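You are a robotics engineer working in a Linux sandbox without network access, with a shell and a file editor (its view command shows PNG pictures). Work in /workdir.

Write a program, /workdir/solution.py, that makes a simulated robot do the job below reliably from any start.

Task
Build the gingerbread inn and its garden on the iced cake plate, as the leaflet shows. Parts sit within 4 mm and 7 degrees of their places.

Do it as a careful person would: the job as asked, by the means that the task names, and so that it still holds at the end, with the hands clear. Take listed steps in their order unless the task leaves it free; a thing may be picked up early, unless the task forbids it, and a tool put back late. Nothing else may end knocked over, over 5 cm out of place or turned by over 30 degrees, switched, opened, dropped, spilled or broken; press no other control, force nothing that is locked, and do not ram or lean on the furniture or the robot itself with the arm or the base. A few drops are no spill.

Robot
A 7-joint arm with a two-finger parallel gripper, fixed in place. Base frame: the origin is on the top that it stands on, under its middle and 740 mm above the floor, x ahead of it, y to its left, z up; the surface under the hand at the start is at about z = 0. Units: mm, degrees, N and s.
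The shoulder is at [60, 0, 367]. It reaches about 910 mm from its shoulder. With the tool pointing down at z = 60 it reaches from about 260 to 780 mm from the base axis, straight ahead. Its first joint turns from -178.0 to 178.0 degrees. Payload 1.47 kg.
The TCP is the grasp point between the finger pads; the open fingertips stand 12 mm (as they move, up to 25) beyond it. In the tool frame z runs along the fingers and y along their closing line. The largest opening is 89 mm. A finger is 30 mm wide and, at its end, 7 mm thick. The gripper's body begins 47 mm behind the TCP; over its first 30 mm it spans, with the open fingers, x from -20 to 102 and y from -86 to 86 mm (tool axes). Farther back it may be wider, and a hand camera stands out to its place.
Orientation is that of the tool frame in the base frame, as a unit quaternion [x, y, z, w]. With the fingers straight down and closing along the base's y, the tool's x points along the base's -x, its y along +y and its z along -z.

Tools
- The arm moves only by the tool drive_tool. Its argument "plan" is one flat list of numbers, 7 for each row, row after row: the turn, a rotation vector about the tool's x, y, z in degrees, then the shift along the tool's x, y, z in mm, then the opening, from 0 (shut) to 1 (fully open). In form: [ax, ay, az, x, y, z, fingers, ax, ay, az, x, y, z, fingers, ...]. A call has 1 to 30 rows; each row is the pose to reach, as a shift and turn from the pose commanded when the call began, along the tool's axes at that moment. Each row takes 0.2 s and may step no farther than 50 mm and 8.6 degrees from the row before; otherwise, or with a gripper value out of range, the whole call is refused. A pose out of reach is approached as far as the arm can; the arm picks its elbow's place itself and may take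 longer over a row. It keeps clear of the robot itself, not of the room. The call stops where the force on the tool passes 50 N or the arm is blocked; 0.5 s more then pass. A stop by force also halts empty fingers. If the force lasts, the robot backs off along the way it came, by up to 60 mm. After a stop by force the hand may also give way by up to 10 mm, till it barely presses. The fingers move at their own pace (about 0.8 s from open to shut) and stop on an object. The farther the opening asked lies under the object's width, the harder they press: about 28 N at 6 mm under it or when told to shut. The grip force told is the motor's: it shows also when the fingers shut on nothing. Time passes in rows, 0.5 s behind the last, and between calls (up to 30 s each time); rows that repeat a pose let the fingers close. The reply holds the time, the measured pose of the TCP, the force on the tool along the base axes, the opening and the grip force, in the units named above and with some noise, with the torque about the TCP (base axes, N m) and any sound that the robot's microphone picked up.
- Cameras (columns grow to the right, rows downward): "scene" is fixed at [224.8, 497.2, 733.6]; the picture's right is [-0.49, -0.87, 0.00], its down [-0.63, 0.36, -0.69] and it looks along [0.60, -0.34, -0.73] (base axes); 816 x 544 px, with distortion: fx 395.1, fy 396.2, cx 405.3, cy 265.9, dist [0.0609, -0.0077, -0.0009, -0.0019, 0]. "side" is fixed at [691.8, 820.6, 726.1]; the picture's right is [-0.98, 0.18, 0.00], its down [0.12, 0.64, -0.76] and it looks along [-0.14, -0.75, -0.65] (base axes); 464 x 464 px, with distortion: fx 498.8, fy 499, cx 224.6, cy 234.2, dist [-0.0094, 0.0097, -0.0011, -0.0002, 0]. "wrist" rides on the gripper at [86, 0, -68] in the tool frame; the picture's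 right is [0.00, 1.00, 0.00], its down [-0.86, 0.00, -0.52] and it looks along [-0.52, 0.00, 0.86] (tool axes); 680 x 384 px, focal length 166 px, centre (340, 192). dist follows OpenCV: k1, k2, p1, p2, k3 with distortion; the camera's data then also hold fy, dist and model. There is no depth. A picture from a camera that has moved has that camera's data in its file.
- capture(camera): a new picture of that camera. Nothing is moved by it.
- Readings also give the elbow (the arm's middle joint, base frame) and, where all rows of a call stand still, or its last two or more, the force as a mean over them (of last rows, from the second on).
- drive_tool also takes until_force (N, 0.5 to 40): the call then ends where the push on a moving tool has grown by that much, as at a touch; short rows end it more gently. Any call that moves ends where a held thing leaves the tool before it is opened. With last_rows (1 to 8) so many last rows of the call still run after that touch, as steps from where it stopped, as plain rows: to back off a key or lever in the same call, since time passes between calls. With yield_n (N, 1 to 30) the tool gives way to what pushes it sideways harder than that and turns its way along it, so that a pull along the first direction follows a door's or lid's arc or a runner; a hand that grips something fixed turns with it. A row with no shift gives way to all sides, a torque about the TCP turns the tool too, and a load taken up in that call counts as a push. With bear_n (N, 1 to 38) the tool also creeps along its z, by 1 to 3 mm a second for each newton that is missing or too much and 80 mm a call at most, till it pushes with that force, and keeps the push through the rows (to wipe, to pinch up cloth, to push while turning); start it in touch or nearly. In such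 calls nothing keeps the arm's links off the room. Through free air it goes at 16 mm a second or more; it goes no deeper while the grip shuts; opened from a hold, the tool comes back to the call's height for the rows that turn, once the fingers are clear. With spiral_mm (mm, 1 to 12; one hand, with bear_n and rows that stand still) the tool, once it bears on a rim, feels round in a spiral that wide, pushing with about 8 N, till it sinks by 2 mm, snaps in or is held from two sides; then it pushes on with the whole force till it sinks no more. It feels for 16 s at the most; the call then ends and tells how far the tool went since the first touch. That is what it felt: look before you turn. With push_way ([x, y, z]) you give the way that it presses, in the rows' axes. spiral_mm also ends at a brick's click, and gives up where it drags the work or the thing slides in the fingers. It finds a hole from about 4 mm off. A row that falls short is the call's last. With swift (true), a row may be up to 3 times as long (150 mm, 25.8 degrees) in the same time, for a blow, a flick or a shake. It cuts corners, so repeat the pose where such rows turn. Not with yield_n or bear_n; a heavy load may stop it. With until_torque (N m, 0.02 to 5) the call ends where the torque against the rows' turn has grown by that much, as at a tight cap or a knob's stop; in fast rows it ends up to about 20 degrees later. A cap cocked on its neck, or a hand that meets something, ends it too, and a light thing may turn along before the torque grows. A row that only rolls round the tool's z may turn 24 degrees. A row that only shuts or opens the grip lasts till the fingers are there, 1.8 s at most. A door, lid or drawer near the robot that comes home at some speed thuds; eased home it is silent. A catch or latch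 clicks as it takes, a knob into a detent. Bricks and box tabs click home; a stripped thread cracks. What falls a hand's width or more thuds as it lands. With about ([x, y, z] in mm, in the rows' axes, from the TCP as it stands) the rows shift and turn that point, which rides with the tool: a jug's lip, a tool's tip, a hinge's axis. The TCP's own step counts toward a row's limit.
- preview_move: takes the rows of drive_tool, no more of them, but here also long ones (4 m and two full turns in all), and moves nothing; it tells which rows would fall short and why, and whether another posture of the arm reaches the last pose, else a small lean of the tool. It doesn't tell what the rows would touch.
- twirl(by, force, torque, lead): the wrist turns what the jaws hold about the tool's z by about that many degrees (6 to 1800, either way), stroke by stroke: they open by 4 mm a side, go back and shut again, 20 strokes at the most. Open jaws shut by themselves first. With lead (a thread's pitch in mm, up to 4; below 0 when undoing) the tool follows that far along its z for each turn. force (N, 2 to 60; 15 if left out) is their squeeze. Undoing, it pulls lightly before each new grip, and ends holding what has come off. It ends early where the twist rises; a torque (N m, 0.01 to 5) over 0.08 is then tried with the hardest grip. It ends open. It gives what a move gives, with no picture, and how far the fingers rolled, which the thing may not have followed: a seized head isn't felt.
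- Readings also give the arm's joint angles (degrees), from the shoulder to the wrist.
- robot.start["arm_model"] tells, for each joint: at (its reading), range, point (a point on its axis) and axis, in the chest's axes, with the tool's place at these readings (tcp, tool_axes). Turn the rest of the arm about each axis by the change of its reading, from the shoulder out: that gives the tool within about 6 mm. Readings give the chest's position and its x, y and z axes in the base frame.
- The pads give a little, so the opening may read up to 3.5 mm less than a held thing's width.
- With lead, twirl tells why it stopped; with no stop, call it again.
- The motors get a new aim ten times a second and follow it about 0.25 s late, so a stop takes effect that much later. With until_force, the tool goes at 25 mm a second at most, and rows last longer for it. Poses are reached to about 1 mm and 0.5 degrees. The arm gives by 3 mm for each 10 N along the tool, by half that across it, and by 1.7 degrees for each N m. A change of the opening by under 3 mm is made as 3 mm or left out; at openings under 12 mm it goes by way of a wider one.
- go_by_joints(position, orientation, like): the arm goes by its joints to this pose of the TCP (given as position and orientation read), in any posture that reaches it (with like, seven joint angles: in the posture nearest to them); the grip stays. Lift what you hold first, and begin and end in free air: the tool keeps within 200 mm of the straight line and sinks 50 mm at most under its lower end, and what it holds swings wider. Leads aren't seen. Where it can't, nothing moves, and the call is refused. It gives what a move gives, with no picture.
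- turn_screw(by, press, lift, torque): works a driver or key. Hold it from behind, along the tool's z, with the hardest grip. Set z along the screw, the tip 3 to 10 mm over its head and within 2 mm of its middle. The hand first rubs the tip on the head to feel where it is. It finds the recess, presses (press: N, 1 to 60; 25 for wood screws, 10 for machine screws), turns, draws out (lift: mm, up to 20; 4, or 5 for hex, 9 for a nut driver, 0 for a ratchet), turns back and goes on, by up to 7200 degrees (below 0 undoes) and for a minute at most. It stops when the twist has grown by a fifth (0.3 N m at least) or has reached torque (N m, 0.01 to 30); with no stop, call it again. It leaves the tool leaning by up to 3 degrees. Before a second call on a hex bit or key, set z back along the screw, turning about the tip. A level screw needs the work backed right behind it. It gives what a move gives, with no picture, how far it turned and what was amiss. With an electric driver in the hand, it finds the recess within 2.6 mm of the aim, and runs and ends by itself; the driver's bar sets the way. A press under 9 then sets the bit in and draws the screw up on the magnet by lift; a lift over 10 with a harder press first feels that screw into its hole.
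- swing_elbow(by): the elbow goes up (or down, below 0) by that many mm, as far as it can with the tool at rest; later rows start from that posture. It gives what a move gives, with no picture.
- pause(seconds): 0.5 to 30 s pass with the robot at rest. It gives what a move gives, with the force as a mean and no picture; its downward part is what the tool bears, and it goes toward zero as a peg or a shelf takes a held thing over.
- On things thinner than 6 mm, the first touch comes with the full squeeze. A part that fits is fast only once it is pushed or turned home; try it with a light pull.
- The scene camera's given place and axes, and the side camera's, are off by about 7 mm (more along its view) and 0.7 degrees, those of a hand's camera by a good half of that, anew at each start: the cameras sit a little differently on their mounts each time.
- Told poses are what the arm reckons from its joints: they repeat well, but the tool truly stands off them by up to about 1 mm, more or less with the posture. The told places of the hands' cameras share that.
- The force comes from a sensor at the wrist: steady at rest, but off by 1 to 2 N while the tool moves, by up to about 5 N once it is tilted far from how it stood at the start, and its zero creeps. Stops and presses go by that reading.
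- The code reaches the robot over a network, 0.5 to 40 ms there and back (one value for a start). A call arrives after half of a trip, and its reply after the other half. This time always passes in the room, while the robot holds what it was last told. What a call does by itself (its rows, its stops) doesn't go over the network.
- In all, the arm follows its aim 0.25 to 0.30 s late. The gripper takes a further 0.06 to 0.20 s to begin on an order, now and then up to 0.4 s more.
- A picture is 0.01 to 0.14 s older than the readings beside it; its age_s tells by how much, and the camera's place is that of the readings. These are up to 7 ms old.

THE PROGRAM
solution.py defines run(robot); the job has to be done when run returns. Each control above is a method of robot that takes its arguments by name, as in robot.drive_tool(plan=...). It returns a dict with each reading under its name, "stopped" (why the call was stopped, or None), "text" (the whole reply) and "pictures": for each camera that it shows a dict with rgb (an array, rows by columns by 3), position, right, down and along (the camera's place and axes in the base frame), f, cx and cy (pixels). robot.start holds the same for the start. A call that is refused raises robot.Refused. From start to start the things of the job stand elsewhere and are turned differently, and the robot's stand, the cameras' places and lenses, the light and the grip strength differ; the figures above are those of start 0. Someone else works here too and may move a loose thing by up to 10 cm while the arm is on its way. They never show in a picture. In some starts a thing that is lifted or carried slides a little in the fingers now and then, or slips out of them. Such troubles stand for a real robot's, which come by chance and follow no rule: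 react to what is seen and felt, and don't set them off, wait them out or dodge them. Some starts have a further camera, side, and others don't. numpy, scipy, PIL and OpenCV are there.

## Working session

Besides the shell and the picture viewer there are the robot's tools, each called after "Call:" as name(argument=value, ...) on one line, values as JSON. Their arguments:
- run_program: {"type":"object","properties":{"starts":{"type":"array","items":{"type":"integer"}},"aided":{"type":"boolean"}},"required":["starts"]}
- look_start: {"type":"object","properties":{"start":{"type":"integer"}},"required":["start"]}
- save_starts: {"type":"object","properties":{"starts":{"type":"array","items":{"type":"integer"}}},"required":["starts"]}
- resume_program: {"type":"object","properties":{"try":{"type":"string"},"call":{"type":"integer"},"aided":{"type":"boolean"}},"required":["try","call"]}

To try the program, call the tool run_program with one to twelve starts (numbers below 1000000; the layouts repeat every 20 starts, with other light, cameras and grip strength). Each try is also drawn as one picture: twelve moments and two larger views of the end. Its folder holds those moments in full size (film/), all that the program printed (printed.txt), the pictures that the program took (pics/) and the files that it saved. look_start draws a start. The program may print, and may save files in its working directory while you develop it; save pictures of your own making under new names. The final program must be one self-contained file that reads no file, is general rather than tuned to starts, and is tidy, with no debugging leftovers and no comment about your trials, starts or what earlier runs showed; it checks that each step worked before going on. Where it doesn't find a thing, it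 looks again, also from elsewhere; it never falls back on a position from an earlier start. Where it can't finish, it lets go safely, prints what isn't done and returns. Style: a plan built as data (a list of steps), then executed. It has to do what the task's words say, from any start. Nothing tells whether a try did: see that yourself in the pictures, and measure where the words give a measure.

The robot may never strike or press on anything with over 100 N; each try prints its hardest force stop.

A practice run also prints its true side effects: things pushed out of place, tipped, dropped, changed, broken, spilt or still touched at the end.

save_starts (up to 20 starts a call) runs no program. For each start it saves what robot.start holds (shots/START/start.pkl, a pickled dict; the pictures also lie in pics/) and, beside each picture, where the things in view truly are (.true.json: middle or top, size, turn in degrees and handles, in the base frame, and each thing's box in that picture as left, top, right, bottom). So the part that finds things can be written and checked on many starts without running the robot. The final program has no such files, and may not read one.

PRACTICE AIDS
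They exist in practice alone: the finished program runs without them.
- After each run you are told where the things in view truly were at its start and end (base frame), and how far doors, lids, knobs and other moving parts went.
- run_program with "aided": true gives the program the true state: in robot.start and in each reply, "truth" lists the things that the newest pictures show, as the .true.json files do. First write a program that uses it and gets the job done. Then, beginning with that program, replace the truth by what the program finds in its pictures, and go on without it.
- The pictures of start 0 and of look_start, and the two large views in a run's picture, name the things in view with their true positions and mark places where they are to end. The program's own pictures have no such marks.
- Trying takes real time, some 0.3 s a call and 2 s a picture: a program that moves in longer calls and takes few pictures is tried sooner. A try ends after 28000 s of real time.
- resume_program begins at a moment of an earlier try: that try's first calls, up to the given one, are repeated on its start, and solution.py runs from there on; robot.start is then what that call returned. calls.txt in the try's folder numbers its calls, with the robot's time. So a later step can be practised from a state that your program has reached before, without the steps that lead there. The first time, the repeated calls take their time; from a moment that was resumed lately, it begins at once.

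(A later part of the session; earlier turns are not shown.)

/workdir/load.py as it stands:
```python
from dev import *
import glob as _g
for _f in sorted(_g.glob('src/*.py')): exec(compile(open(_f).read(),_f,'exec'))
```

```bash
cd /workdir && cat src/d_plan.py src/e_arm.py
```

```text
# ---------------------------------------------------------------- reach, room and grips

ARM_SPAN, WRIST_BACK, WRIST_SIDE = 648.8, 246.8, 76.0
DOWN = turn("y", 180)


@functools.cache
def cloud(shape):
    """Points strewn over a solid's surface."""
    step = 3.0 if np.ptp(shape.points, axis=0).max() < 200 else 8.0
    points = [np.linspace(shape.points[a], shape.points[b], 2 + int(norm(shape.points[a] - shape.points[b]) / step))
              for a, b in shape.edges[:, :2]]
    for face, n in zip(shape.faces, shape.normals):
        corners = shape.points[face]
        u = np.cross(n, np.eye(3)[np.argmin(abs(n))])
        axes = np.array([u, np.cross(n, u)]) / norm(u)
        flat = (corners - corners[0]) @ axes.T / step
        low = np.floor(flat.min(0))
        if np.ptp(flat, axis=0).min() > 2.5:
            mask = np.zeros((np.ceil(flat.max(0)) - low + 1).astype(int)[::-1], np.uint8)
            cv2.fillPoly(mask, [np.rint((flat - low) * 16).astype(np.int32)], 1, cv2.LINE_8, 4)
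            inner = np.argwhere(cv2.erode(mask, np.ones((3, 3)), borderValue=0))[:, ::-1]
            points.append(corners[0] + (inner + low) * step @ axes)
    return thinned(np.vstack(points), 1.5)


def thinned(points, step):
    return points[np.unique(np.rint(points / step), axis=0, return_index=True)[1]]


def clouds(bodies):
    return np.vstack([apply(b.pose, cloud(b.shape)) for b in bodies if b.name != "table"])


def room_left(tool, boxes, points, most=8.0):
    """By how much boxes in the tool frame keep more than their due room from the points (below 0: too near)."""
    p = apply(inv(tool), points).astype(np.float32)
    for box_ in boxes:
        gaps = np.maximum(box_[0:6:2] - p, p - box_[1:6:2])
        widest = np.maximum(np.maximum(gaps[:, 0], gaps[:, 1]), gaps[:, 2])
        close = widest < most + box_[6]
        if close.any():
            most = min(most, (norm(np.maximum(gaps[close], 0), axis=1) + np.minimum(widest[close], 0)).min() - box_[6])
        if most < 0:
            break
    return most


def nearby(points, tool, radius=330.0):
    return points[norm(points - tool[:3, 3], axis=1) < radius]


class Reach:
    """What the arm can reach. Poses may come in stacks."""

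    def __init__(self, shoulder):
        self.shoulder = np.asarray(shoulder, float)

    def outward(self, position, axis):
        """The way from the shoulder to the wrist: its part along the tool's axis and its part across."""
        way = position - WRIST_BACK * axis - self.shoulder
        along = (way * axis).sum(-1)
        return along, way - along[..., None] * axis

    def stretch_left(self, tool):
        along, across = self.outward(tool[..., :3, 3], tool[..., :3, 2])
        return ARM_SPAN - np.hypot(along, norm(across, axis=-1) - WRIST_SIDE)

    def spare(self, tool):
        across = self.outward(tool[..., :3, 3], tool[..., :3, 2])[1]
        radius = norm((tool[..., :3, 3] - self.shoulder)[..., :2], axis=-1)
        return np.minimum(self.stretch_left(tool), np.minimum(norm(across, axis=-1) - 120, radius - 150))

    def roll(self, tool):
        """The last joint's angle with the elbow up: 0 where the camera is on the far side."""
        across = self.outward(tool[..., :3, 3], tool[..., :3, 2])[1]
        return np.degrees(np.arctan2(-(across * tool[..., :3, 1]).sum(-1), (across * tool[..., :3, 0]).sum(-1)))

    def posed(self, position, axis, roll):
        across = self.outward(position, axis)[1]
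        T = shift(*position)
        x = across / norm(across)
        T[:3, :3] = np.c_[x, np.cross(axis, x), axis]
        return T @ turn("z", roll)

    def between(self, A, B, share):
        """A pose on the straight way from A to B that never takes the last joint through its limit."""
        axis = (1 - share) * A[:3, 2] + share * B[:3, 2]
        return self.posed((1 - share) * A[:3, 3] + share * B[:3, 3], axis / norm(axis),
                          (1 - share) * self.roll(A) + share * self.roll(B))

    def within(self, tool, spare=6.0):
        """The pose drawn in toward the shoulder, or pushed out, as far as the arm needs."""
        way = (tool[:3, 3] - self.shoulder) * (1, 1, 0)
        for _ in range(150):
            if self.spare(tool) >= spare:
                break
            tool = shift(*(-2 if self.stretch_left(tool) < spare else 2) * way / norm(way)) @ tool
        return tool

    def strain(self, tools):
        """A cost for a row of poses near the arm's limits; infinite beyond them."""
        spare, roll = self.spare(tools).min(0), abs(self.roll(tools)).max(0)
        cost = np.maximum(0, 30 - spare) ** 2 / 40 + np.maximum(0, roll - 115) ** 2 / 100
        return np.where((spare < 4) | (roll > 155), np.inf, cost)


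def silhouette(kind):
    """The part as the finger pads meet it: points 1.5 mm apart in its x and z."""
    outline = OUTLINES.get(kind) or {"gumdrop": mirrored([(9, 0), (9, 12)]), "stick": mirrored([(4.5, 0), (4.5, 60)]),
                                     "ridge": mirrored([(57, -1.5), (57, 1.5)])}[kind]
    outline = np.array(outline, np.float32)
    grid = np.array([(x, z) for x in np.arange(-89.25, 90, 1.5) for z in np.arange(-0.75, 125, 1.5)])
    return grid[[cv2.pointPolygonTest(outline, (float(x), float(z)), False) > 0 for x, z in grid]]


def grip_at(kind, x, z, lean, flip):
    """The tool in the part's frame, with the middle of the fingertips at x, z."""
    return shift(x, 0, z) @ turn("y", lean) @ turn("z", 180 * flip) @ DOWN @ shift(0, 0, -fingertip(WIDTHS[kind]))


@functools.cache
def grips(kind):
    """Ways to hold a part by its faces: their costs and the tool's poses in the part's frame."""
    flesh = silhouette(kind)
    middle, half, top = flesh.mean(0), flesh[:, 0].max(), flesh[:, 1].max()
    enough = {"gumdrop": 60, "stick": 150, "ridge": 80, "split fir": 330, "pointed fir": 150, "sign": 450}.get(kind, 480)
    xs = {"gumdrop": np.arange(-9, 10, 3), "stick": np.arange(-9, 10, 3), "pointed fir": np.arange(-24, 25, 3)}
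    zs = {"gumdrop": np.arange(6.5, 14, 1.0), "ridge": np.arange(-4, 4, 1.0), "pointed fir": np.arange(53.5, 85, 1.5)}
    xs, zs = xs.get(kind, np.arange(-60, 61, 6)), zs.get(kind, np.arange(top - 36, top - 6, 3.0))
    costs, poses = [], []
    for lean in range(-60, 61, 6):
        s, c = np.sin(np.radians(lean)), np.cos(np.radians(lean))
        for x, z in itertools.product(xs[abs(xs) < half + 6], zs):
            across, depth = ((flesh - (x, z)) @ [[c, s], [-s, c]]).T
            touched = (abs(across) < 14.5) & (depth > 1) & (depth < 36)
            area = touched.sum() * 2.25
            if area < 0.55 * enough or (depth[abs(across) < 22] > 44).any():
                continue
            cost = (abs(lean) / 4 + (lean / 16) ** 2 + abs(flesh[touched, 0].mean() - middle[0]) / 4
                    + abs(across[touched].mean()) / 3 + 25 * max(0, 1 - area / enough) + 4 * max(0, area / enough - 1.25))
            for flip in (0,) if kind in ROUND else (0, 1):
                costs.append(cost)
                poses.append(grip_at(kind, x, z, lean, flip))
    return np.array(costs), np.array(poses)


def spins(kind):
    """Turns after which a part looks the same."""
    return np.array([turn("z", a) for a in range(0, 360, 15 if kind in ROUND else 180)])


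def raised(T, by):
    return shift(0, 0, by) @ T


def backed(T, by):
    return T @ shift(0, 0, -by)


def let_go_at(kind, place, grip, second):
    """Where a part is when the fingers open. A roof is let go with its top a little lifted, the second one
    by the finger's thickness; the long stick is let go just over its groove."""
    if kind == "roof":
        inner = -4.0 * np.sign(place[2, 1])
        return place @ shift(0, inner, 0) @ turn("x", np.sign(inner) * (9.5 if second else 2.0)) @ shift(0, -inner, 0)
    if kind == "ridge":
        tip = fingertip(WIDTHS[kind])
        lowest = (place @ grip @ [(-15, 15), (0, 0), (tip, tip), (1, 1)])[..., 2, :].min(-1)
        return place + (place[2, 3] + 2.0 - lowest)[..., None, None] * (shift(0, 0, 1) - np.eye(4))
    return place


def openings(kind):
    """The fingers' opening for going over a part, and for letting go of it."""
    return WIDTHS[kind] + 14, WIDTHS[kind] + (5 if kind == "roof" else 7)


Grip = collections.namedtuple("Grip", "cost source place tool")


def choose_grip(reach, kind, source, place, before, after, second=False):
    """The best grip that takes a part from source to place, or None. Source and place come back turned as
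    that grip needs them. before and after are the points to keep off, at the pick and at the place."""
    costs, tools = grips(kind)
    sources, places = source @ spins(kind), place @ spins(kind)
    picks = sources[:, None] @ tools
    drops = np.array([let_go_at(kind, T, tools, second) @ tools for T in places])
    picks = np.array([picks, raised(picks, 25), raised(picks, 70)])
    drops = np.array([drops, raised(drops, 25), raised(drops, 70), backed(drops, 30)])
    pick_strain, drop_strain = reach.strain(picks), reach.strain(drops)
    wide, ajar = (hand_boxes(opening) for opening in openings(kind))
    before, after = nearby(before, source, 400), nearby(after, place, 400)

    def cheapest(strains, poses, limit, boxes, points):
        chosen = (limit, None)
        for spin in np.argsort(strains):
            if strains[spin] >= chosen[0]:
                break
            room = 3.0
            for T in poses[:, spin]:
                room = room_left(T, boxes, points, room) if room >= 0 else room
            if room >= 0 and strains[spin] + 3 - room < chosen[0]:
                chosen = (strains[spin] + 3 - room, spin)
        return chosen

    best, limit = None, np.inf
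    least = costs + pick_strain.min(0) + drop_strain.min(0)
    for n in np.argsort(least):
        if least[n] >= limit - 0.5:
            break
        drop_cost, drop = cheapest(drop_strain[:, n], drops[:, :, n], limit - costs[n] - pick_strain[:, n].min(), ajar, after)
        if drop is None:
            continue
        pick_cost, pick = cheapest(pick_strain[:, n], picks[:, :, n], limit - costs[n] - drop_cost, wide, before)
        if pick is not None:
            limit = costs[n] + pick_cost + drop_cost
            best = Grip(limit, sources[pick], places[drop], tools[n])
    return best


def surroundings(board):
    """Points for where the leaflet may stand behind the board, and for the robot's own stand."""
    x, z = np.meshgrid(np.arange(-330, 380, 12.0), np.arange(0, 272, 10.0))
    leaflet = apply(board, np.c_[x.ravel(), 130 + 0.577 * z.ravel(), z.ravel()])
    x, y = np.meshgrid(np.arange(-120, 190, 12.0), np.arange(-150, 151, 12.0))
    return np.vstack([leaflet, np.c_[x.ravel(), y.ravel(), np.full(x.size, 100.0)]])


# ---------------------------------------------------------------- the arm


class Arm:
    """Moves and readings. Rows are reckoned from aim: where the tool stands, on average, for the pose last
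    commanded. That takes out the arm's sag without chasing its scatter."""

    def __init__(self, robot):
        self.robot, self.hand, self.mount = robot, Frame(np.eye(4)), Frame(MOUNT)
        self.opening = OPEN
        self.read(robot.start)
        self.aim = self.tool

    def read(self, reply):
        self.hand.local = shift(*reply["position"])
        self.hand.local[:3, :3] = Rotation.from_quat(reply["orientation"]).as_matrix()
        self.width, self.force = reply["grip_width"], np.array(reply["contact_force"], float)
        self.stopped = reply["stopped"] or ("out of reach" if "out of reach" in reply["text"] else None)

    @property
    def tool(self):
        return self.hand.local

    def drive(self, poses, **guard):
        """One row for each pose. True if the arm got through them."""
        for first in range(0, len(poses), 30):
            part = poses[first:first + 30]
            rows = [np.r_[to_six(inv(self.aim) @ T), self.opening / OPEN] for T in part]
            self.read(self.robot.drive_tool(plan=np.ravel(rows).tolist(), **guard))
            trust = 1.0 if self.stopped else 0.4 if apart(self.aim, part[-1])[0] < 100 else 0.7
            self.aim = blend(part[-1], self.tool, trust)
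            if self.stopped:
                return False
        return True

    def follow(self, legs, pace=36.0, rest=2, **guard):
        """Goes through each leg's poses at up to pace mm a row, gently at the legs' ends."""
        rows, last = [], self.aim
        for leg in legs:
            poses = [last] + list(leg)
            lengths = np.r_[0, np.cumsum([max(mm / pace, degrees / 7.0, 1e-6) for mm, degrees in map(apart, poses, poses[1:])])]
            steps = np.ones(max(1, int(np.ceil(lengths[-1] + (pace > 10)))))
            steps[[0, -1]] = 0.5 if pace > 10 else 1
            for at in np.cumsum(steps) / steps.sum() * lengths[-1]:
                n = min(np.searchsorted(lengths, at) - 1, len(poses) - 2)
                rows.append(blend(poses[n], poses[n + 1], (at - lengths[n]) / (lengths[n + 1] - lengths[n])))
            last = poses[-1]
        return self.drive(rows + [last] * rest, **guard)

    def move(self, goal, **how):
        return self.follow([[goal]], **how)

    def feel(self, goal, force, pace=2.0):
        """Creeps to the goal and stops at a touch. True if it got there."""
        return self.move(goal, pace=pace, rest=1, until_force=force)

    def fingers(self, opening):
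        self.opening = opening
        return self.drive([self.aim] * 3)

    def look(self, camera="wrist"):
        picture = self.robot.capture(camera=camera)["pictures"][camera]
        if camera != "wrist":
            return View(picture)
        view = View(picture, self.mount, self.width)
        self.hand.local = view.carrier.local
        return view
```

```bash
cd /workdir && cat src/f_job.py dbg.py rp.py x3.py
```

```text
# ---------------------------------------------------------------- the job

# How far a frame may be off in a fit: turns about x, y, z in degrees, then shifts along them in mm.
ROUGH = (0.02, 0.02, 3.0, 25.0, 25.0, 0.3)
FLAT = (1e-3, 1e-3, 1.0, 5.0, 5.0, 1e-3)
LEVEL = (0.12, 0.12, 0.6, 2.0, 2.0, 0.7)
ARM_ERROR = (0.06, 0.06, 0.06, 0.5, 0.5, 0.5)
MOUNT_ERROR = (0.5, 0.5, 0.5, 2.5, 2.5, 4.0)
STANDING = (0.1, 0.01, 2.0, 3.0, 2.0, 0.01)
HELD = (0.3, 1.5, 0.3, 2.0, 0.3, 2.0)
PLACED = (2.0, 2.0, 2.0, 2.0, 2.0, 2.0)

# How high over its place a part is looked at for the last time, and where it first meets its seat.
ENTRY = {"wall": 9, "gable": 62, "roof": 14, "ridge": 6, "split fir": 9, "pointed fir": 77, "gumdrop": 6,
         "sign": 9, "fence": 9, "stick": 14}

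Step = collections.namedtuple("Step", "number kind stuff place")


class Trouble(Exception):
    """A move or a check that went wrong."""


class Builder:
    def __init__(self, robot):
        self.arm = Arm(robot)
        self.reach = Reach((60.0, 0.0, 367.0))
        self.board, self.plate = Frame(np.eye(4)), Frame(np.eye(4))
        self.fixtures = board_solids(self.board) + plate_solids(self.plate)
        self.parts = kit_parts(self.board)
        self.held = None

    # -- what is where

    def bodies(self):
        return self.fixtures + self.parts

    def obstacles(self, but=None):
        return np.vstack([clouds([b for b in self.bodies() if b is not but]), surroundings(self.board.pose)])

    def survey(self):
        """Finds board and plate, and how the hand camera truly sits, from a ring of views over the plate."""
        arm = self.arm
        pictures = arm.robot.start["pictures"]
        score, pose = find_board([View(p, arm.mount if name == "wrist" else None) for name, p in pictures.items()])
        self.board.local = self.plate.local = pose
        views = []
        for height, roll, lean in ((260, 0, 0), (150, -120, 0), (150, -60, 20), (130, 0, 0), (150, 60, 20), (150, 120, 0)):
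            axis = apply(pose, (0, np.tan(np.radians(lean)), -1)) - pose[:3, 3]
            self.travel(self.reach.within(self.reach.posed(apply(pose, (0, -30, height)), axis / norm(axis), roll), 20))
            views.append(arm.look())
            if len(views) == 1:
                adjust(views, self.bodies(), {self.board: (1e-3, 1e-3, 3.0, 25.0, 25.0, 1e-3), self.plate: (1e-3, 1e-3, 3.0, 25.0, 25.0, 1e-3)}, (16, 10, 5))
                pose = self.plate.pose
        loose = {self.plate: ROUGH, arm.mount: MOUNT_ERROR}
        adjust(views, self.bodies(), {**loose, **{v.carrier: ARM_ERROR for v in views}}, (8, 4, 2, 2))
        adjust(views, self.bodies(), {self.board: FLAT}, (8, 4, 2))

    # -- moving

    def travel(self, goal):
        """Takes the hand and what it holds to the goal, over whatever stands between."""
        arm, reach = self.arm, self.reach
        boxes = hand_boxes(max(arm.opening, arm.width))
        if self.held:
            corners = apply(self.held.local, self.held.shape.points)
            boxes = np.vstack([boxes, np.r_[np.c_[corners.min(0), corners.max(0)].ravel(), 0]])
        boxes[:, 6] += 12
        points = thinned(self.obstacles(self.held), 7.0)
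        start = arm.tool
        count = 2 + int(max(apart(start, goal)[0] / 20, abs(reach.roll(start) - reach.roll(goal)) / 7, apart(start, goal)[1] / 7))
        for height in np.arange(min(start[2, 3], goal[2, 3]), 480, 20):
            ends = [raised(T, max(0, height - T[2, 3])) for T in (start, goal)]
            way = [reach.within(reach.between(*ends, share)) for share in np.linspace(0, 1, count)]
            if all(room_left(T, boxes, nearby(points, T), 1.0) >= 0 for T in way):
                break
        self.expect(arm.follow([way[:1], way[1:], [goal]], rest=2), "the way was blocked")

    def expect(self, worked, otherwise):
        if not worked:
            raise Trouble(otherwise + (f" ({self.arm.stopped})" if self.arm.stopped else ""))

    # -- one step

    def choose(self, step, steps):
        """The part for this step and its grip; of two like parts, the one that leaves the other a good grip."""
        def best(part, place, second):
            points = self.obstacles(part)
            return choose_grip(self.reach, part.kind, part.pose, self.plate.pose @ place, points, points, second)

        like = [p for p in self.parts if (p.kind, p.stuff) == (step.kind, step.stuff)]
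        free = [p for p in like if p.parent is self.board]
        later = [s for s in steps if s is not step and (s.kind, s.stuff) == (step.kind, step.stuff)]
        options = []
        for part in free:
            grip = best(part, step.place, len(free) < len(like))
            rest = [best(p, s.place, True) for p, s in zip([p for p in free if p is not part], later)]
            if grip:
                options.append((grip.cost + sum(g.cost if g else 100 for g in rest), part, grip))
        self.expect(options, "no grip reaches both the part and its place")
        return min(options, key=lambda o: o[0])[1:]

    def pick(self, part, grip):
        arm = self.arm
        spin = inv(part.pose) @ grip.source
        top = apply(part.pose, part.shape.points)[:, 2].max()
        wide = openings(part.kind)[0]
        tips = apply(grip.source @ grip.tool, [(x, 0, fingertip(wide)) for x in (-15, 15)])[:, 2].min()
        arm.opening = 50.0
        self.travel(self.reach.within(raised(grip.source @ grip.tool, top - tips + 25), 3))
        found, expected = adjust([arm.look()], self.bodies(), {self.board: FLAT, part: STANDING}, (6, 3, 2))[part]
        self.expect(found > 0.4 * expected, "the part isn't where it was")
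        goal = part.pose @ spin @ grip.tool
        arm.opening = wide
        self.expect(arm.move(raised(goal, top - tips + 6)), "the way was blocked")
        self.expect(arm.feel(goal, 5, pace=4), "the fingers met something")
        arm.fingers(part.width - 2.5 if part.kind == "gumdrop" else 0.0)
        self.expect(-4 < arm.width - part.width < 1.5, "the fingers didn't close on the part")
        local = inv(arm.tool) @ part.pose @ spin
        part.local, part.parent, self.held = centred(local), arm.hand, part
        self.check_hold(arm.look(), None)
        self.expect(arm.move(raised(arm.aim, 30), pace=8), "the part didn't come up")
        self.check_hold(arm.look(), None)

    def check_hold(self, view, ground):
        part = self.held
        self.expect(-4 < self.arm.width - part.width < 1.5, "the part has left the fingers")
        if ground:
            adjust([view], self.bodies(), {ground: LEVEL}, (5, 2, 2))
        kept = part.local
        adjust([view], self.bodies(), {part: HELD}, (6, 3, 2, 2))
        part.local = kept

    def put(self, part, step, grip):
        arm = self.arm
        spin = inv(self.plate.pose @ step.place) @ grip.place
        second = any(p.kind == part.kind and p.parent is self.plate for p in self.parts)

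        def goal():
            return let_go_at(part.kind, self.plate.pose @ step.place @ spin, inv(part.local), second) @ inv(part.local)

        entry = ENTRY[part.kind]
        self.travel(raised(goal(), entry + 20))
        self.check_hold(arm.look(), self.plate)
        self.expect(arm.move(raised(goal(), entry + 4), rest=3), "the way was blocked")
        self.check_hold(arm.look(), self.plate)
        if part.kind == "roof":
            self.expect(arm.move(backed(raised(goal(), entry), 3)), "the way was blocked")
            arm.feel(backed(goal(), 3), 4)
            arm.feel(goal(), 4, pace=1)
        else:
            self.expect(arm.move(raised(goal(), entry + 3), rest=1), "the way was blocked")
            if entry > 40:
                arm.feel(raised(goal(), entry / 2 + 5), 5, pace=4)
            arm.feel(goal(), 5)
        self.expect(apart(arm.tool, goal())[0] < 4, "the part didn't go home")
        arm.fingers(openings(part.kind)[1])
        part.local, part.parent, self.held = step.place @ spin, self.plate, None
        away = backed(arm.aim, 45) if part.kind == "roof" else raised(arm.aim, 50)
        self.expect(arm.move(away, pace=10, rest=3), "the fingers caught on something")
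        adjust([arm.look()], self.bodies(), {self.plate: LEVEL, part: PLACED}, (5, 3, 2))
        mm, degrees = apart(part.local, step.place @ spin)
        part.local = step.place @ spin


def centred(local):
    """A part's pose in the tool frame once the pads have drawn it into their middle plane."""
    y = np.array([0.0, np.sign(local[1, 1]), 0.0])
    z = local[:3, 2] * (1, 0, 1) / norm(local[:3, 2] * (1, 0, 1))
    T = shift(local[0, 3], 0, local[2, 3])
    T[:3, :3] = np.c_[np.cross(y, z), y, z]
    return T


def run(robot):
    plan = [Step(number, kind, stuff, place) for number, kind, stuff, places in LEAFLET for place in places]
    builder = Builder(robot)
    builder.survey()
    for n, step in enumerate(plan):
        part, grip = builder.choose(step, plan[n:])
        builder.pick(part, grip)
        builder.put(part, step, grip)


# ==== development hooks (not part of the final program)
import pickle, time, traceback
np.set_printoptions(precision=1, suppress=True, linewidth=200)
_LOG = open("log.txt", "w", buffering=1)
_S = dict(b=None, pics=0, t=0, call=0, truth=None, n=0)
def log(*a): print(f"[{_S['call']:3d} {_S['t']:6.1f}]", *a, file=_LOG)
def _frames(b): return dict(board=b.board, plate=b.plate, mount=b.arm.mount, hand=b.arm.hand, **{f"{p.name}#{i}": p for i, p in enumerate(b.parts)})
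def _name(f):
    return next((k for k, v in _frames(_S['b']).items() if v is f), None)
def _state(b): return {k: (f.local.copy(), _name(f.parent) if f.parent is not None else None) for k, f in _frames(b).items()}
_vinit = View.__init__
def _vi(self, picture, mount=None, opening=OPEN):
    _vinit(self, picture, mount, opening); self.call, self.opening = _S['call'], opening
    self.cam = 'wrist' if mount else ('scene' if self.size[0] > 600 else 'side')
View.__init__ = _vi
_adj = adjust
_ADJ = []
def adjust(views, bodies, loose, reaches, *a, **k):
    b = _S['b']; before = _state(b); st = {f: f.local for f in loose}; t = time.process_time()
    vs = [(v.call, v.cam, v.opening, v.carrier.local.copy()) for v in views]
    r = _adj(views, bodies, loose, reaches, *a, **k)
    _ADJ.append(dict(views=vs, before=before, after=_state(b), loose={_name(f): s for f, s in loose.items() if _name(f)}, reaches=reaches, carriers=[v.carrier.local.copy() for v in views]))
    pickle.dump(_ADJ, open("adj.pkl", "wb"))
    log(f"  fit{len(_ADJ)-1}", " | ".join(f"{_name(f) or 'view'} {to_six(inv(st[f]) @ f.local)} {r[f] if r[f][1] else ''}" for f in loose), f"{time.process_time()-t:.1f}s")
    return r
class _Robot:
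    def __init__(self, robot): self._r = robot; self.start = robot.start; self.Refused = robot.Refused
    def __getattr__(self, name):
        f = getattr(self._r, name)
        def call(**k):
            r = f(**k); _S['call'] += 1; _S['t'] = r.get('t', _S['t'])
            if 'truth' in r: _S['truth'] = r['truth']
            if name == 'capture' and r.get('truth'): _S['pending'] = r['truth']
            if name != 'capture':
                b = _S['b']; P = inv(b.plate.pose)
                log(f"    {name[:5]} n{len(k.get('plan', []))//7} {dict((a, v) for a, v in k.items() if a != 'plan') or ''} at {apply(P, r['position'])} F {P[:3,:3] @ r['contact_force']} w {r['grip_width']} g {r['gripper_force']} J7 {r['joint angles'][6]}", (r['stopped'] or '')[:70],
                    ' // '.join(l for l in r['text'].split('\n') if not l.startswith('stopped') and l.split(':')[0] not in ('t', 'mean force', 'position', 'orientation', 'contact_force', 'moment', 'grip_width', 'gripper_force', 'joint angles', 'elbow', "joints allow a turn about the tool's z of", 'chest position', 'chest axes')))
            return r
        return call
_KIND = {'gingerbread side wall': 'wall', 'gingerbread gable': 'gable', 'gingerbread roof': 'roof', 'split fir biscuit': 'split fir', 'pointed fir biscuit': 'pointed fir', 'gingerbread fence': 'fence', 'gingerbread sign': 'sign', 'short peppermint stick': 'stick'}
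_look = Arm.look
def _lk(self, *a, **k):
    v = _look(self, *a, **k); b = _S['b']; tr = _S.pop('pending', None); out = []
    for t in tr or []:
        ps = [p for p in b.parts if p.kind == _KIND.get(t['name'])]
        if not ps: continue
        mid = lambda p: apply(p.pose, (p.shape.points.min(0) + p.shape.points.max(0)) / 2)
        p = min(ps, key=lambda p: norm(mid(p) - t['centre'])); e = (t['centre'] - mid(p)) @ p.pose[:3, :3]
        if p is b.held or norm(e) > 3: out.append(f"{_name(p)} {e} tilt {t['tilt']}/{np.degrees(np.arccos(min(1, p.pose[2, 2]))):.0f} yaw {(t['yaw'] - heading(p.pose[:, 0]) + 90) % 180 - 90:.0f}")
    if out and _S['call'] > 12: log("      truth-model:", " ; ".join(out[:4]))
    return v
Arm.look = _lk
def _trace(name):
    f = getattr(Builder, name)
    def g(self, *a, **k):
        d = [(_name(x) if isinstance(x, Frame) else f"{x.kind}@{x.place[:2,3]}" if isinstance(x, Step) else f"c{x.cost:.0f} tool{to_six(x.tool @ DOWN)}" if isinstance(x, Grip) else '') for x in a]
        log(name, *d)
        try: return f(self, *a, **k)
        except Trouble as e:
            log("!! TROUBLE in", name, e); raise
    setattr(Builder, name, g)
for _n in ("survey", "pick", "put", "search", "recover", "set_down", "regrip", "stand_up", "inspect"):
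    if hasattr(Builder, _n): _trace(_n)
_binit = Builder.__init__
def _bi(self, robot): _S['b'] = self; _binit(self, robot)
Builder.__init__ = _bi
_run = run
def run(robot):
    try: _run(_Robot(robot))
    except Exception:
        log(traceback.format_exc()); print(traceback.format_exc()[-600:])
    b = _S['b']; log("END plate", to_six(b.plate.pose)); pickle.dump(_state(b), open("end.pkl", "wb"))
from load import *
import sys
class FakeRobot:
    def __init__(s): s.start=start(0)
def frames(b): return dict(board=b.board, plate=b.plate, mount=b.arm.mount, hand=b.arm.hand, **{f"{p.name}#{i}": p for i, p in enumerate(b.parts)})
class Run:
    def __init__(s,name):
        s.dir=glob.glob(f'runs/{name}*')[0];s.adj=pickle.load(open(s.dir+'/adj.pkl','rb')) if os.path.exists(s.dir+'/adj.pkl') else []
        calls=[int(l.split()[0]) for l in open(s.dir+'/calls.txt') if 'capture' in l]
        pics=[p for p in sorted(glob.glob(s.dir+'/pics/*.png'),key=lambda p:int(os.path.basename(p).split('_')[0])) if not os.path.basename(p).startswith('000')]
        s.pics=dict(zip(calls,pics));s.b=Builder(FakeRobot());s.F=frames(s.b)
    def set(s,state):
        for k,(L,par) in state.items(): s.F[k].local=L.copy();s.F[k].parent=s.F[par] if par else None
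    def view(s,call,cam='wrist',opening=OPEN):
        return View(loadpic(s.pics[call] if call else s.dir+f'/pics/000_{cam}.png'),s.b.arm.mount if cam=='wrist' else None,opening)
    def load(s,n,when='after'):
        a=s.adj[n];s.set(a[when]);V=[]
        for (call,cam,op,car),car2 in zip(a['views'],a['carriers']):
            v=s.view(call,cam,op);v.carrier.local=(car if when=='before' else car2).copy();V.append(v)
        return V
def overlay(v,B,k=2,gain=1.0,reach=2,crop=None,hand=True):
    B=B+v.hand;dr=v.draw(B);im=cv2.resize(np.clip(v.rgb*gain,0,255).astype(np.uint8),None,fx=k,fy=k,interpolation=cv2.INTER_CUBIC)
    for i in np.unique(dr[0][dr[0]>=0]):
        b=B[i]
        if b.name=='table' or b.stuff=='other' or (b.name=='hand' and not hand):continue
        e=Edges.__new__(Edges);e.view=v;e.body=b
        if e.lay_out(B,i,dr,True,3.):
            for u in e.uv: cv2.circle(im,(int((u[0]+.5)*k),int((u[1]+.5)*k)),k//4,(255,0,255) if b.stuff in('icing','mint','red') else (0,255,255),-1)
    if crop: im=im[crop[1]*k:crop[3]*k,crop[0]*k:crop[2]*k]
    return im
if __name__=='__main__':
    R=Run(sys.argv[1]);ims=[]
    for n in sys.argv[2:]:
        for v in R.load(int(n)): ims.append(overlay(v,R.b.bodies(),crop=(100,0,580,330)))
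    save(grid(ims,2))

def run(robot):
    robot=_Robot(robot)
    b=Builder(robot);arm=b.arm
    b.survey()
    def over(part,x,z,lean=0):
        tool=grip_at(part.kind,x,z,lean,0)
        spin=min(spins(part.kind),key=lambda S:abs(b.reach.roll(part.pose@S@tool)))
        top = apply(part.pose, part.shape.points)[:, 2].max()
        arm.opening=50
        up=top-14-z
        b.travel(raised(part.pose@spin@tool,up+25))
        adjust([arm.look()], b.bodies(), {b.board: FLAT, part: STANDING}, (6, 3, 2))
        goal=part.pose@spin@tool;arm.opening=part.width+14
        arm.move(raised(goal,up+6));arm.feel(goal,5,pace=4)
    def seq(part,ws):
        for w in ws:
            log('ASK',part.name,w);arm.fingers(w)
            if w<part.width and arm.width>part.width+3: break
        arm.fingers(part.width+14);arm.move(raised(arm.aim,60))
    P=b.parts
    def many(a,ws,n):
        out=[]
        for i in range(n):
            r=robot._r.drive_tool(plan=[0,0,0,0,0,0,a/OPEN]);t0=r['t']
            r=robot._r.drive_tool(plan=[v for w in ws for v in (0,0,0,0,0,0,w/OPEN)])
            out.append(f"{r['gripper_force']:.1f}/{r['t']-t0:.1f}"+('X' if 'crash' in r['text'] else ''))
            if 'X' in out[-1]: break
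        log('MANY',a,ws,' '.join(o.split('/')[0]+('X' if 'X' in o else '') for o in out));return 'X' in out[-1]
    for k,(p,x,z) in enumerate(((P[6],0,55),(P[8],0,78),(P[7],0,55),(P[9],0,78))):
        over(p,x,z);log('MANY',p.name)
        for w,n in (((7.8,4),(7.6,7),(7.4,7),(7.2,7)) if k<2 else ())+((7,9),(6.5,4),(6,3),(5,4),(4,3),(3,2),(2,2),(1,1),(0,1)):
            if many(14,[w],n): break
        seq(p,[])
```

View /workdir/start0/pics/000_scene.png

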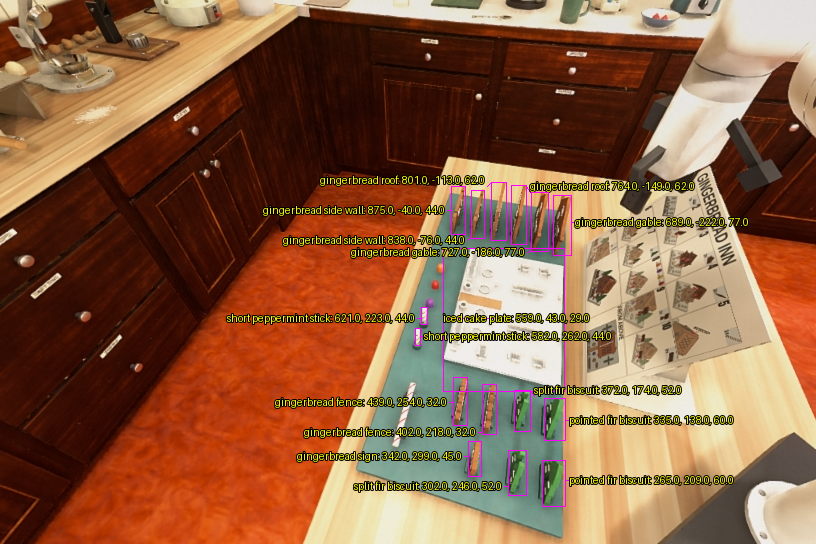

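```bash
cd /workdir && ls runs runs/007_start3 runs/007_start3/film && cat runs/007_start3/log.txt | cut -c1-230 | tail -75; cat load.py; grep -c . plan_all.txt; grep -n NONE plan_all.txt
```

```text
runs:
002_start3
003_start8
004_start3
005_start3
006_start3
007_start3
008_start3
009_start3
010_start0
010_start12
010_start3
010_start8
011_start0
011_start14
011_start3
011_start8

runs/007_start3:
adj.pkl
calls.txt
end.pkl
film
film.png
log.txt
pics
printed.txt
solution.py

runs/007_start3/film:
00_0s.png
01_20s.png
02_35s.png
03_53s.png
04_75s.png
05_96s.png
06_112s.png
07_136s.png
08_164s.png
09_199s.png
10_223s.png
11_256s.png
[103  188.2] pick roof#3 c1 tool[  0.   -0.  180.    0.   -0.  101.6]
[104  193.6]     drive n22  at [-278.   -11.5  160.9] F [-0.4 -0.  -0.1] w 49.7 g 0.1 J7 -89.4  
[105  193.6]       truth-model: split fir#6 [-1.8  2.5  0. ] tilt 0/0 yaw 1 ; pointed fir#8 [-2.5  2.5  0. ] tilt 0/0 yaw 1 ; fence#11 [-2.1  2.7  0. ] tilt 0/0 yaw 1 ; split fir#7 [-1.8  2.9  0. ] tilt 0/0 yaw 1
[105  193.6]   fit43 board [ 0.  -0.  -0.  -0.7 -0.4 -0. ] (93, 148) | roof#3 [ 0.   0.   0.1 -1.1 -0.3 -0. ] (78, 78) 0.1s
[106  195.1]     drive n4  at [-279.3  -11.6  141.4] F [-0.3 -0.1 -0.1] w 21.6 g 0.0 J7 -92.7  
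[107  197.3]     drive n8 {'until_force': 5} at [-279.4  -11.7  116.7] F [-0.3 -0.2 -0.3] w 21.6 g 0.0 J7 -98.1  
[108  198.9]     drive n3  at [-279.4  -11.5  116.7] F [-0.1 -0.2  0. ] w 7.6 g 28.0 J7 -98.1  
[109  198.9]       truth-model: roof#3 [-0.1 -0.1 -0.2] tilt 0/0 yaw -0 ; split fir#6 [-1.1  3.  -0. ] tilt 0/0 yaw 1 ; pointed fir#8 [-1.9  3.  -0. ] tilt 0/0 yaw 1 ; fence#11 [-1.4  3.1 -0. ] tilt 0/0 yaw 1
[109  198.9]   fit44 roof#3 [ 0.1 -0.1  0.1 -0.4  0.  -1.4] (53, 54) 0.1s
[110  200.8]     drive n6  at [-280.   -12.8  146.3] F [-0.2  0.1 -1. ] w 7.6 g 27.8 J7 -91.9  
[111  200.8]       truth-model: roof#3 [ 0.4 -0.5  0.4] tilt 0/0 yaw -0 ; split fir#6 [-1.1  3.  -0. ] tilt 0/0 yaw 1 ; pointed fir#8 [-1.9  3.  -0. ] tilt 0/0 yaw 1 ; fence#11 [-1.4  3.1 -0. ] tilt 0/0 yaw 1
[111  200.8]   fit45 roof#3 [ 0.  -0.1  0.  -0.4 -0.  -1.5] (55, 55) 0.1s
[111  200.8] put roof#3 roof@[-77.8  35.5] c1 tool[  0.   -0.  180.    0.   -0.  101.6]
[112  206.0]     drive n22  at [-11.9  36.5 204.4] F [-0.4 -0.1 -0.8] w 7.6 g 28.1 J7 63.6  
[113  206.0]       truth-model: roof#3 [0.4 0.4 0.4] tilt 40/40 yaw 1 ; split fir#6 [-1.1  3.  -0. ] tilt 0/0 yaw 1 ; pointed fir#8 [-1.9  3.  -0. ] tilt 0/0 yaw 1 ; fence#11 [-1.4  3.1 -0. ] tilt 0/0 yaw 1
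[113  206.0]   fit46 plate [-0.1 -0.  -0.   0.3 -0.5  0.9] (245, 264) 0.1s
[113  206.0]   fit47 roof#3 [ 0.2 -0.1 -0.1 -0.4 -0.1 -1.6] (47, 55) 0.1s
[114  207.8]     drive n5  at [-12.1  35.4 189.6] F [-0.1 -0.  -0.6] w 7.6 g 28.4 J7 64.3  
[115  207.8]       truth-model: roof#3 [0.6 0.  0.4] tilt 40/40 yaw -0 ; split fir#6 [-1.1  3.  -0. ] tilt 0/0 yaw 1 ; pointed fir#8 [-1.9  3.  -0. ] tilt 0/0 yaw 1 ; fence#11 [-1.4  3.1 -0. ] tilt 0/0 yaw 1
[115  207.8]   fit48 plate [-0.   0.  -0.  -0.1  0.1 -0. ] (230, 250) 0.2s
[115  207.8]   fit49 roof#3 [ 0.1  0.  -0.1 -0.5 -0.1 -1.4] (43, 51) 0.1s
[116  209.5]     drive n4  at [-11.   34.5 188.3] F [-0.2 -0.1 -0.8] w 7.6 g 27.7 J7 64.3  
[117  211.9]     drive n9 {'until_force': 4} at [-10.5  35.  174.1] F [-0.2 -0.4 -0.9] w 7.6 g 28.0 J7 65.0  
[118  213.2]     drive n4 {'until_force': 4} at [-11.1  35.  173. ] F [1.5 0.1 2.2] w 7.6 g 27.7 J7 65.1  
[119  214.6]     drive n3  at [-12.3  35.8 171.8] F [ 0.1  0.2 -0.3] w 12.7 g 0.2 J7 65.2  
[120  216.8]     drive n8  at [ 17.1  35.3 205.8] F [-0.2 -0.2 -0.2] w 12.7 g 0.1 J7 64.2  
[121  216.8]       truth-model: split fir#6 [-1.1  3.  -0. ] tilt 0/0 yaw 1 ; pointed fir#8 [-1.9  3.  -0. ] tilt 0/0 yaw 1 ; fence#11 [-1.4  3.1 -0. ] tilt 0/0 yaw 1 ; split fir#7 [-1.1  3.4 -0. ] tilt 0/0 yaw 1
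[121  216.8]   fit50 plate [-0.1  0.   0.   0.2 -0.1 -0.3] (309, 324) | roof#3 [-0.2  0.2 -0.3 -0.4 -0.2 -0.7] (22, 26) 0.2s
[121  216.8] pick ridge#15 c10 tool[ 0.  18.   0.   7.6  0.  19.3]
[122  222.8]     drive n23  at [ 279.  -156.8   88.5] F [-0.3 -0.1 -0.2] w 49.7 g 0.1 J7 -42.5  
[123  222.8]       truth-model: split fir#6 [-1.1  3.  -0. ] tilt 0/0 yaw 1 ; pointed fir#8 [-1.9  3.  -0. ] tilt 0/0 yaw 1 ; fence#11 [-1.4  3.1 -0. ] tilt 0/0 yaw 1 ; split fir#7 [-1.1  3.4 -0. ] tilt 0/0 yaw 1
[123  222.8]   fit51 board [ 0.   0.   0.  -1.6  3.1 -0. ] (168, 211) | ridge#15 [-0.  -0.  -0.   1.7  1.2 -0. ] (94, 94) 0.1s
[124  224.3]     drive n4  at [ 278.3 -152.6   69.2] F [-0.3  0.3 -0.3] w 23.5 g 0.1 J7 -42.7  
[125  226.1]     drive n6 {'until_force': 5} at [ 279.1 -152.6   49. ] F [-0.3 -0.  -0.1] w 23.5 g 0.1 J7 -43.1  
[126  227.6]     drive n3  at [ 279.1 -152.6   49. ] F [-0.3  0.2  0. ] w 8.1 g 27.9 J7 -43.1  
[127  227.6]   fit52 ridge#15 [-0.  -0.3  0.2  0.2 -0.3 -1.1] (27, 49) 0.2s
[128  229.6]     drive n6  at [ 279.  -152.4   79.1] F [ 0.  -0.2 -0.3] w 8.1 g 27.3 J7 -42.6  
[129  229.6]   fit53 ridge#15 [-0.  -0.2  0.2  0.2 -0.3 -1.1] (28, 49) 0.1s
[129  229.6] put ridge#15 ridge@[ 0.  35.5] c10 tool[ 0.  18.   0.   7.6  0.  19.3]
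[130  235.5]     drive n24  at [ -0.9  41.8 214.3] F [-0.1 -0.  -0.2] w 8.1 g 27.9 J7 65.5  
[131  235.5]   fit54 plate [ 0.1 -0.1 -0.1  0.   0.5 -0.6] (188, 199) 0.2s
[131  235.5]   fit55 ridge#15 [-0.  -0.2  0.1  0.3 -0.2 -0.6] (22, 45) 0.1s
[132  237.5]     drive n5  at [  0.7  43.  198.4] F [-0.2  0.2  0. ] w 8.1 g 28.0 J7 69.6  
[133  237.5]   fit56 plate [ 0.  -0.   0.  -0.1 -0.1  0.3] (196, 214) 0.2s
[133  237.5]   fit57 ridge#15 [-0.  -0.2  0.1  0.3 -0.2 -0.6] (21, 45) 0.2s
[134  239.1]     drive n3  at [ -0.2  41.9 197.9] F [-0.2 -0.  -0.4] w 8.1 g 27.4 J7 69.4  
[135  240.9]     drive n6 {'until_force': 5} at [  0.2  42.5 188.6] F [ 0.1  0.3 -0.1] w 8.1 g 28.1 J7 72.4  
[136  242.4]     drive n3  at [  0.   42.8 188.4] F [-0.2  0.3 -0.2] w 16.7 g 0.0 J7 71.8  
[137  244.6]     drive n8  at [  0.4  43.1 238.6] F [-0.   0.2 -0.1] w 16.7 g 0.0 J7 60.9  
[138  244.6]   fit58 plate [ 0.  -0.   0.  -0.  -0.  -0.2] (172, 172) | ridge#15 [-0.  -0.6 -0.5  0.4 -0.  -0.7] (73, 77) 0.2s
[138  244.6] pick split fir#6 c0 tool[ 0.  -0.   0.  -0.   0.  79.1]
[139  250.1]     drive n21  at [224.2  42.9 140. ] F [-0.3  0.3 -0. ] w 50.0 g 0.0 J7 -15.8  
[140  250.1]   fit59 board [ 0.   0.  -0.  -0.1 -0.1 -0. ] (88, 166) | split fir#6 [ 0.  -0.   1.  -0.5 -0.2  0. ] (66, 69) 0.2s
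[141  251.7]     drive n4  at [224.5  42.2 120.7] F [-0.2  0.1 -0. ] w 21.9 g 0.1 J7 -16.2  
[142  253.9]     drive n8 {'until_force': 5} at [224.8  43.1  93.9] F [-0.  -0.  -0.1] w 21.9 g 0.0 J7 -15.3  
[143  255.7]     drive n3  at [224.7  43.   93.6] F [-0.3  0.2  0.1] w 18.4 g 27.8 J7 -15.5  heard: crash
[143  255.7] !! TROUBLE in pick the fingers didn't close on the part
[143  255.7] Traceback (most recent call last):
  File "solution.py", line 1184, in run
    try: _run(_Robot(robot))
         ~~~~^^^^^^^^^^^^^^^
  File "solution.py", line 1112, in run
    builder.pick(part, grip)
    ~~~~~~~~~~~~^^^^^^^^^^^^
  File "solution.py", line 1173, in g
    try: return f(self, *a, **k)
                ~^^^^^^^^^^^^^^^
  File "solution.py", line 1049, in pick
    self.expect(-4 < arm.width - part.width < 1.5, "the fingers didn't close on the part")
    ~~~~~~~~~~~^^^^^^^^^^^^^^^^^^^^^^^^^^^^^^^^^^^^^^^^^^^^^^^^^^^^^^^^^^^^^^^^^^^^^^^^^^^
  File "solution.py", line 1012, in expect
    raise Trouble(otherwise + (f" ({self.arm.stopped})" if self.arm.stopped else ""))
<run_path>.Trouble: the fingers didn't close on the part

[143  255.7] END plate [   0.1   -0.    -0.8  325.2 -347.6   -0.6]
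from dev import *
import glob as _g
for _f in sorted(_g.glob('src/*.py')): exec(compile(open(_f).read(),_f,'exec'))
239
```

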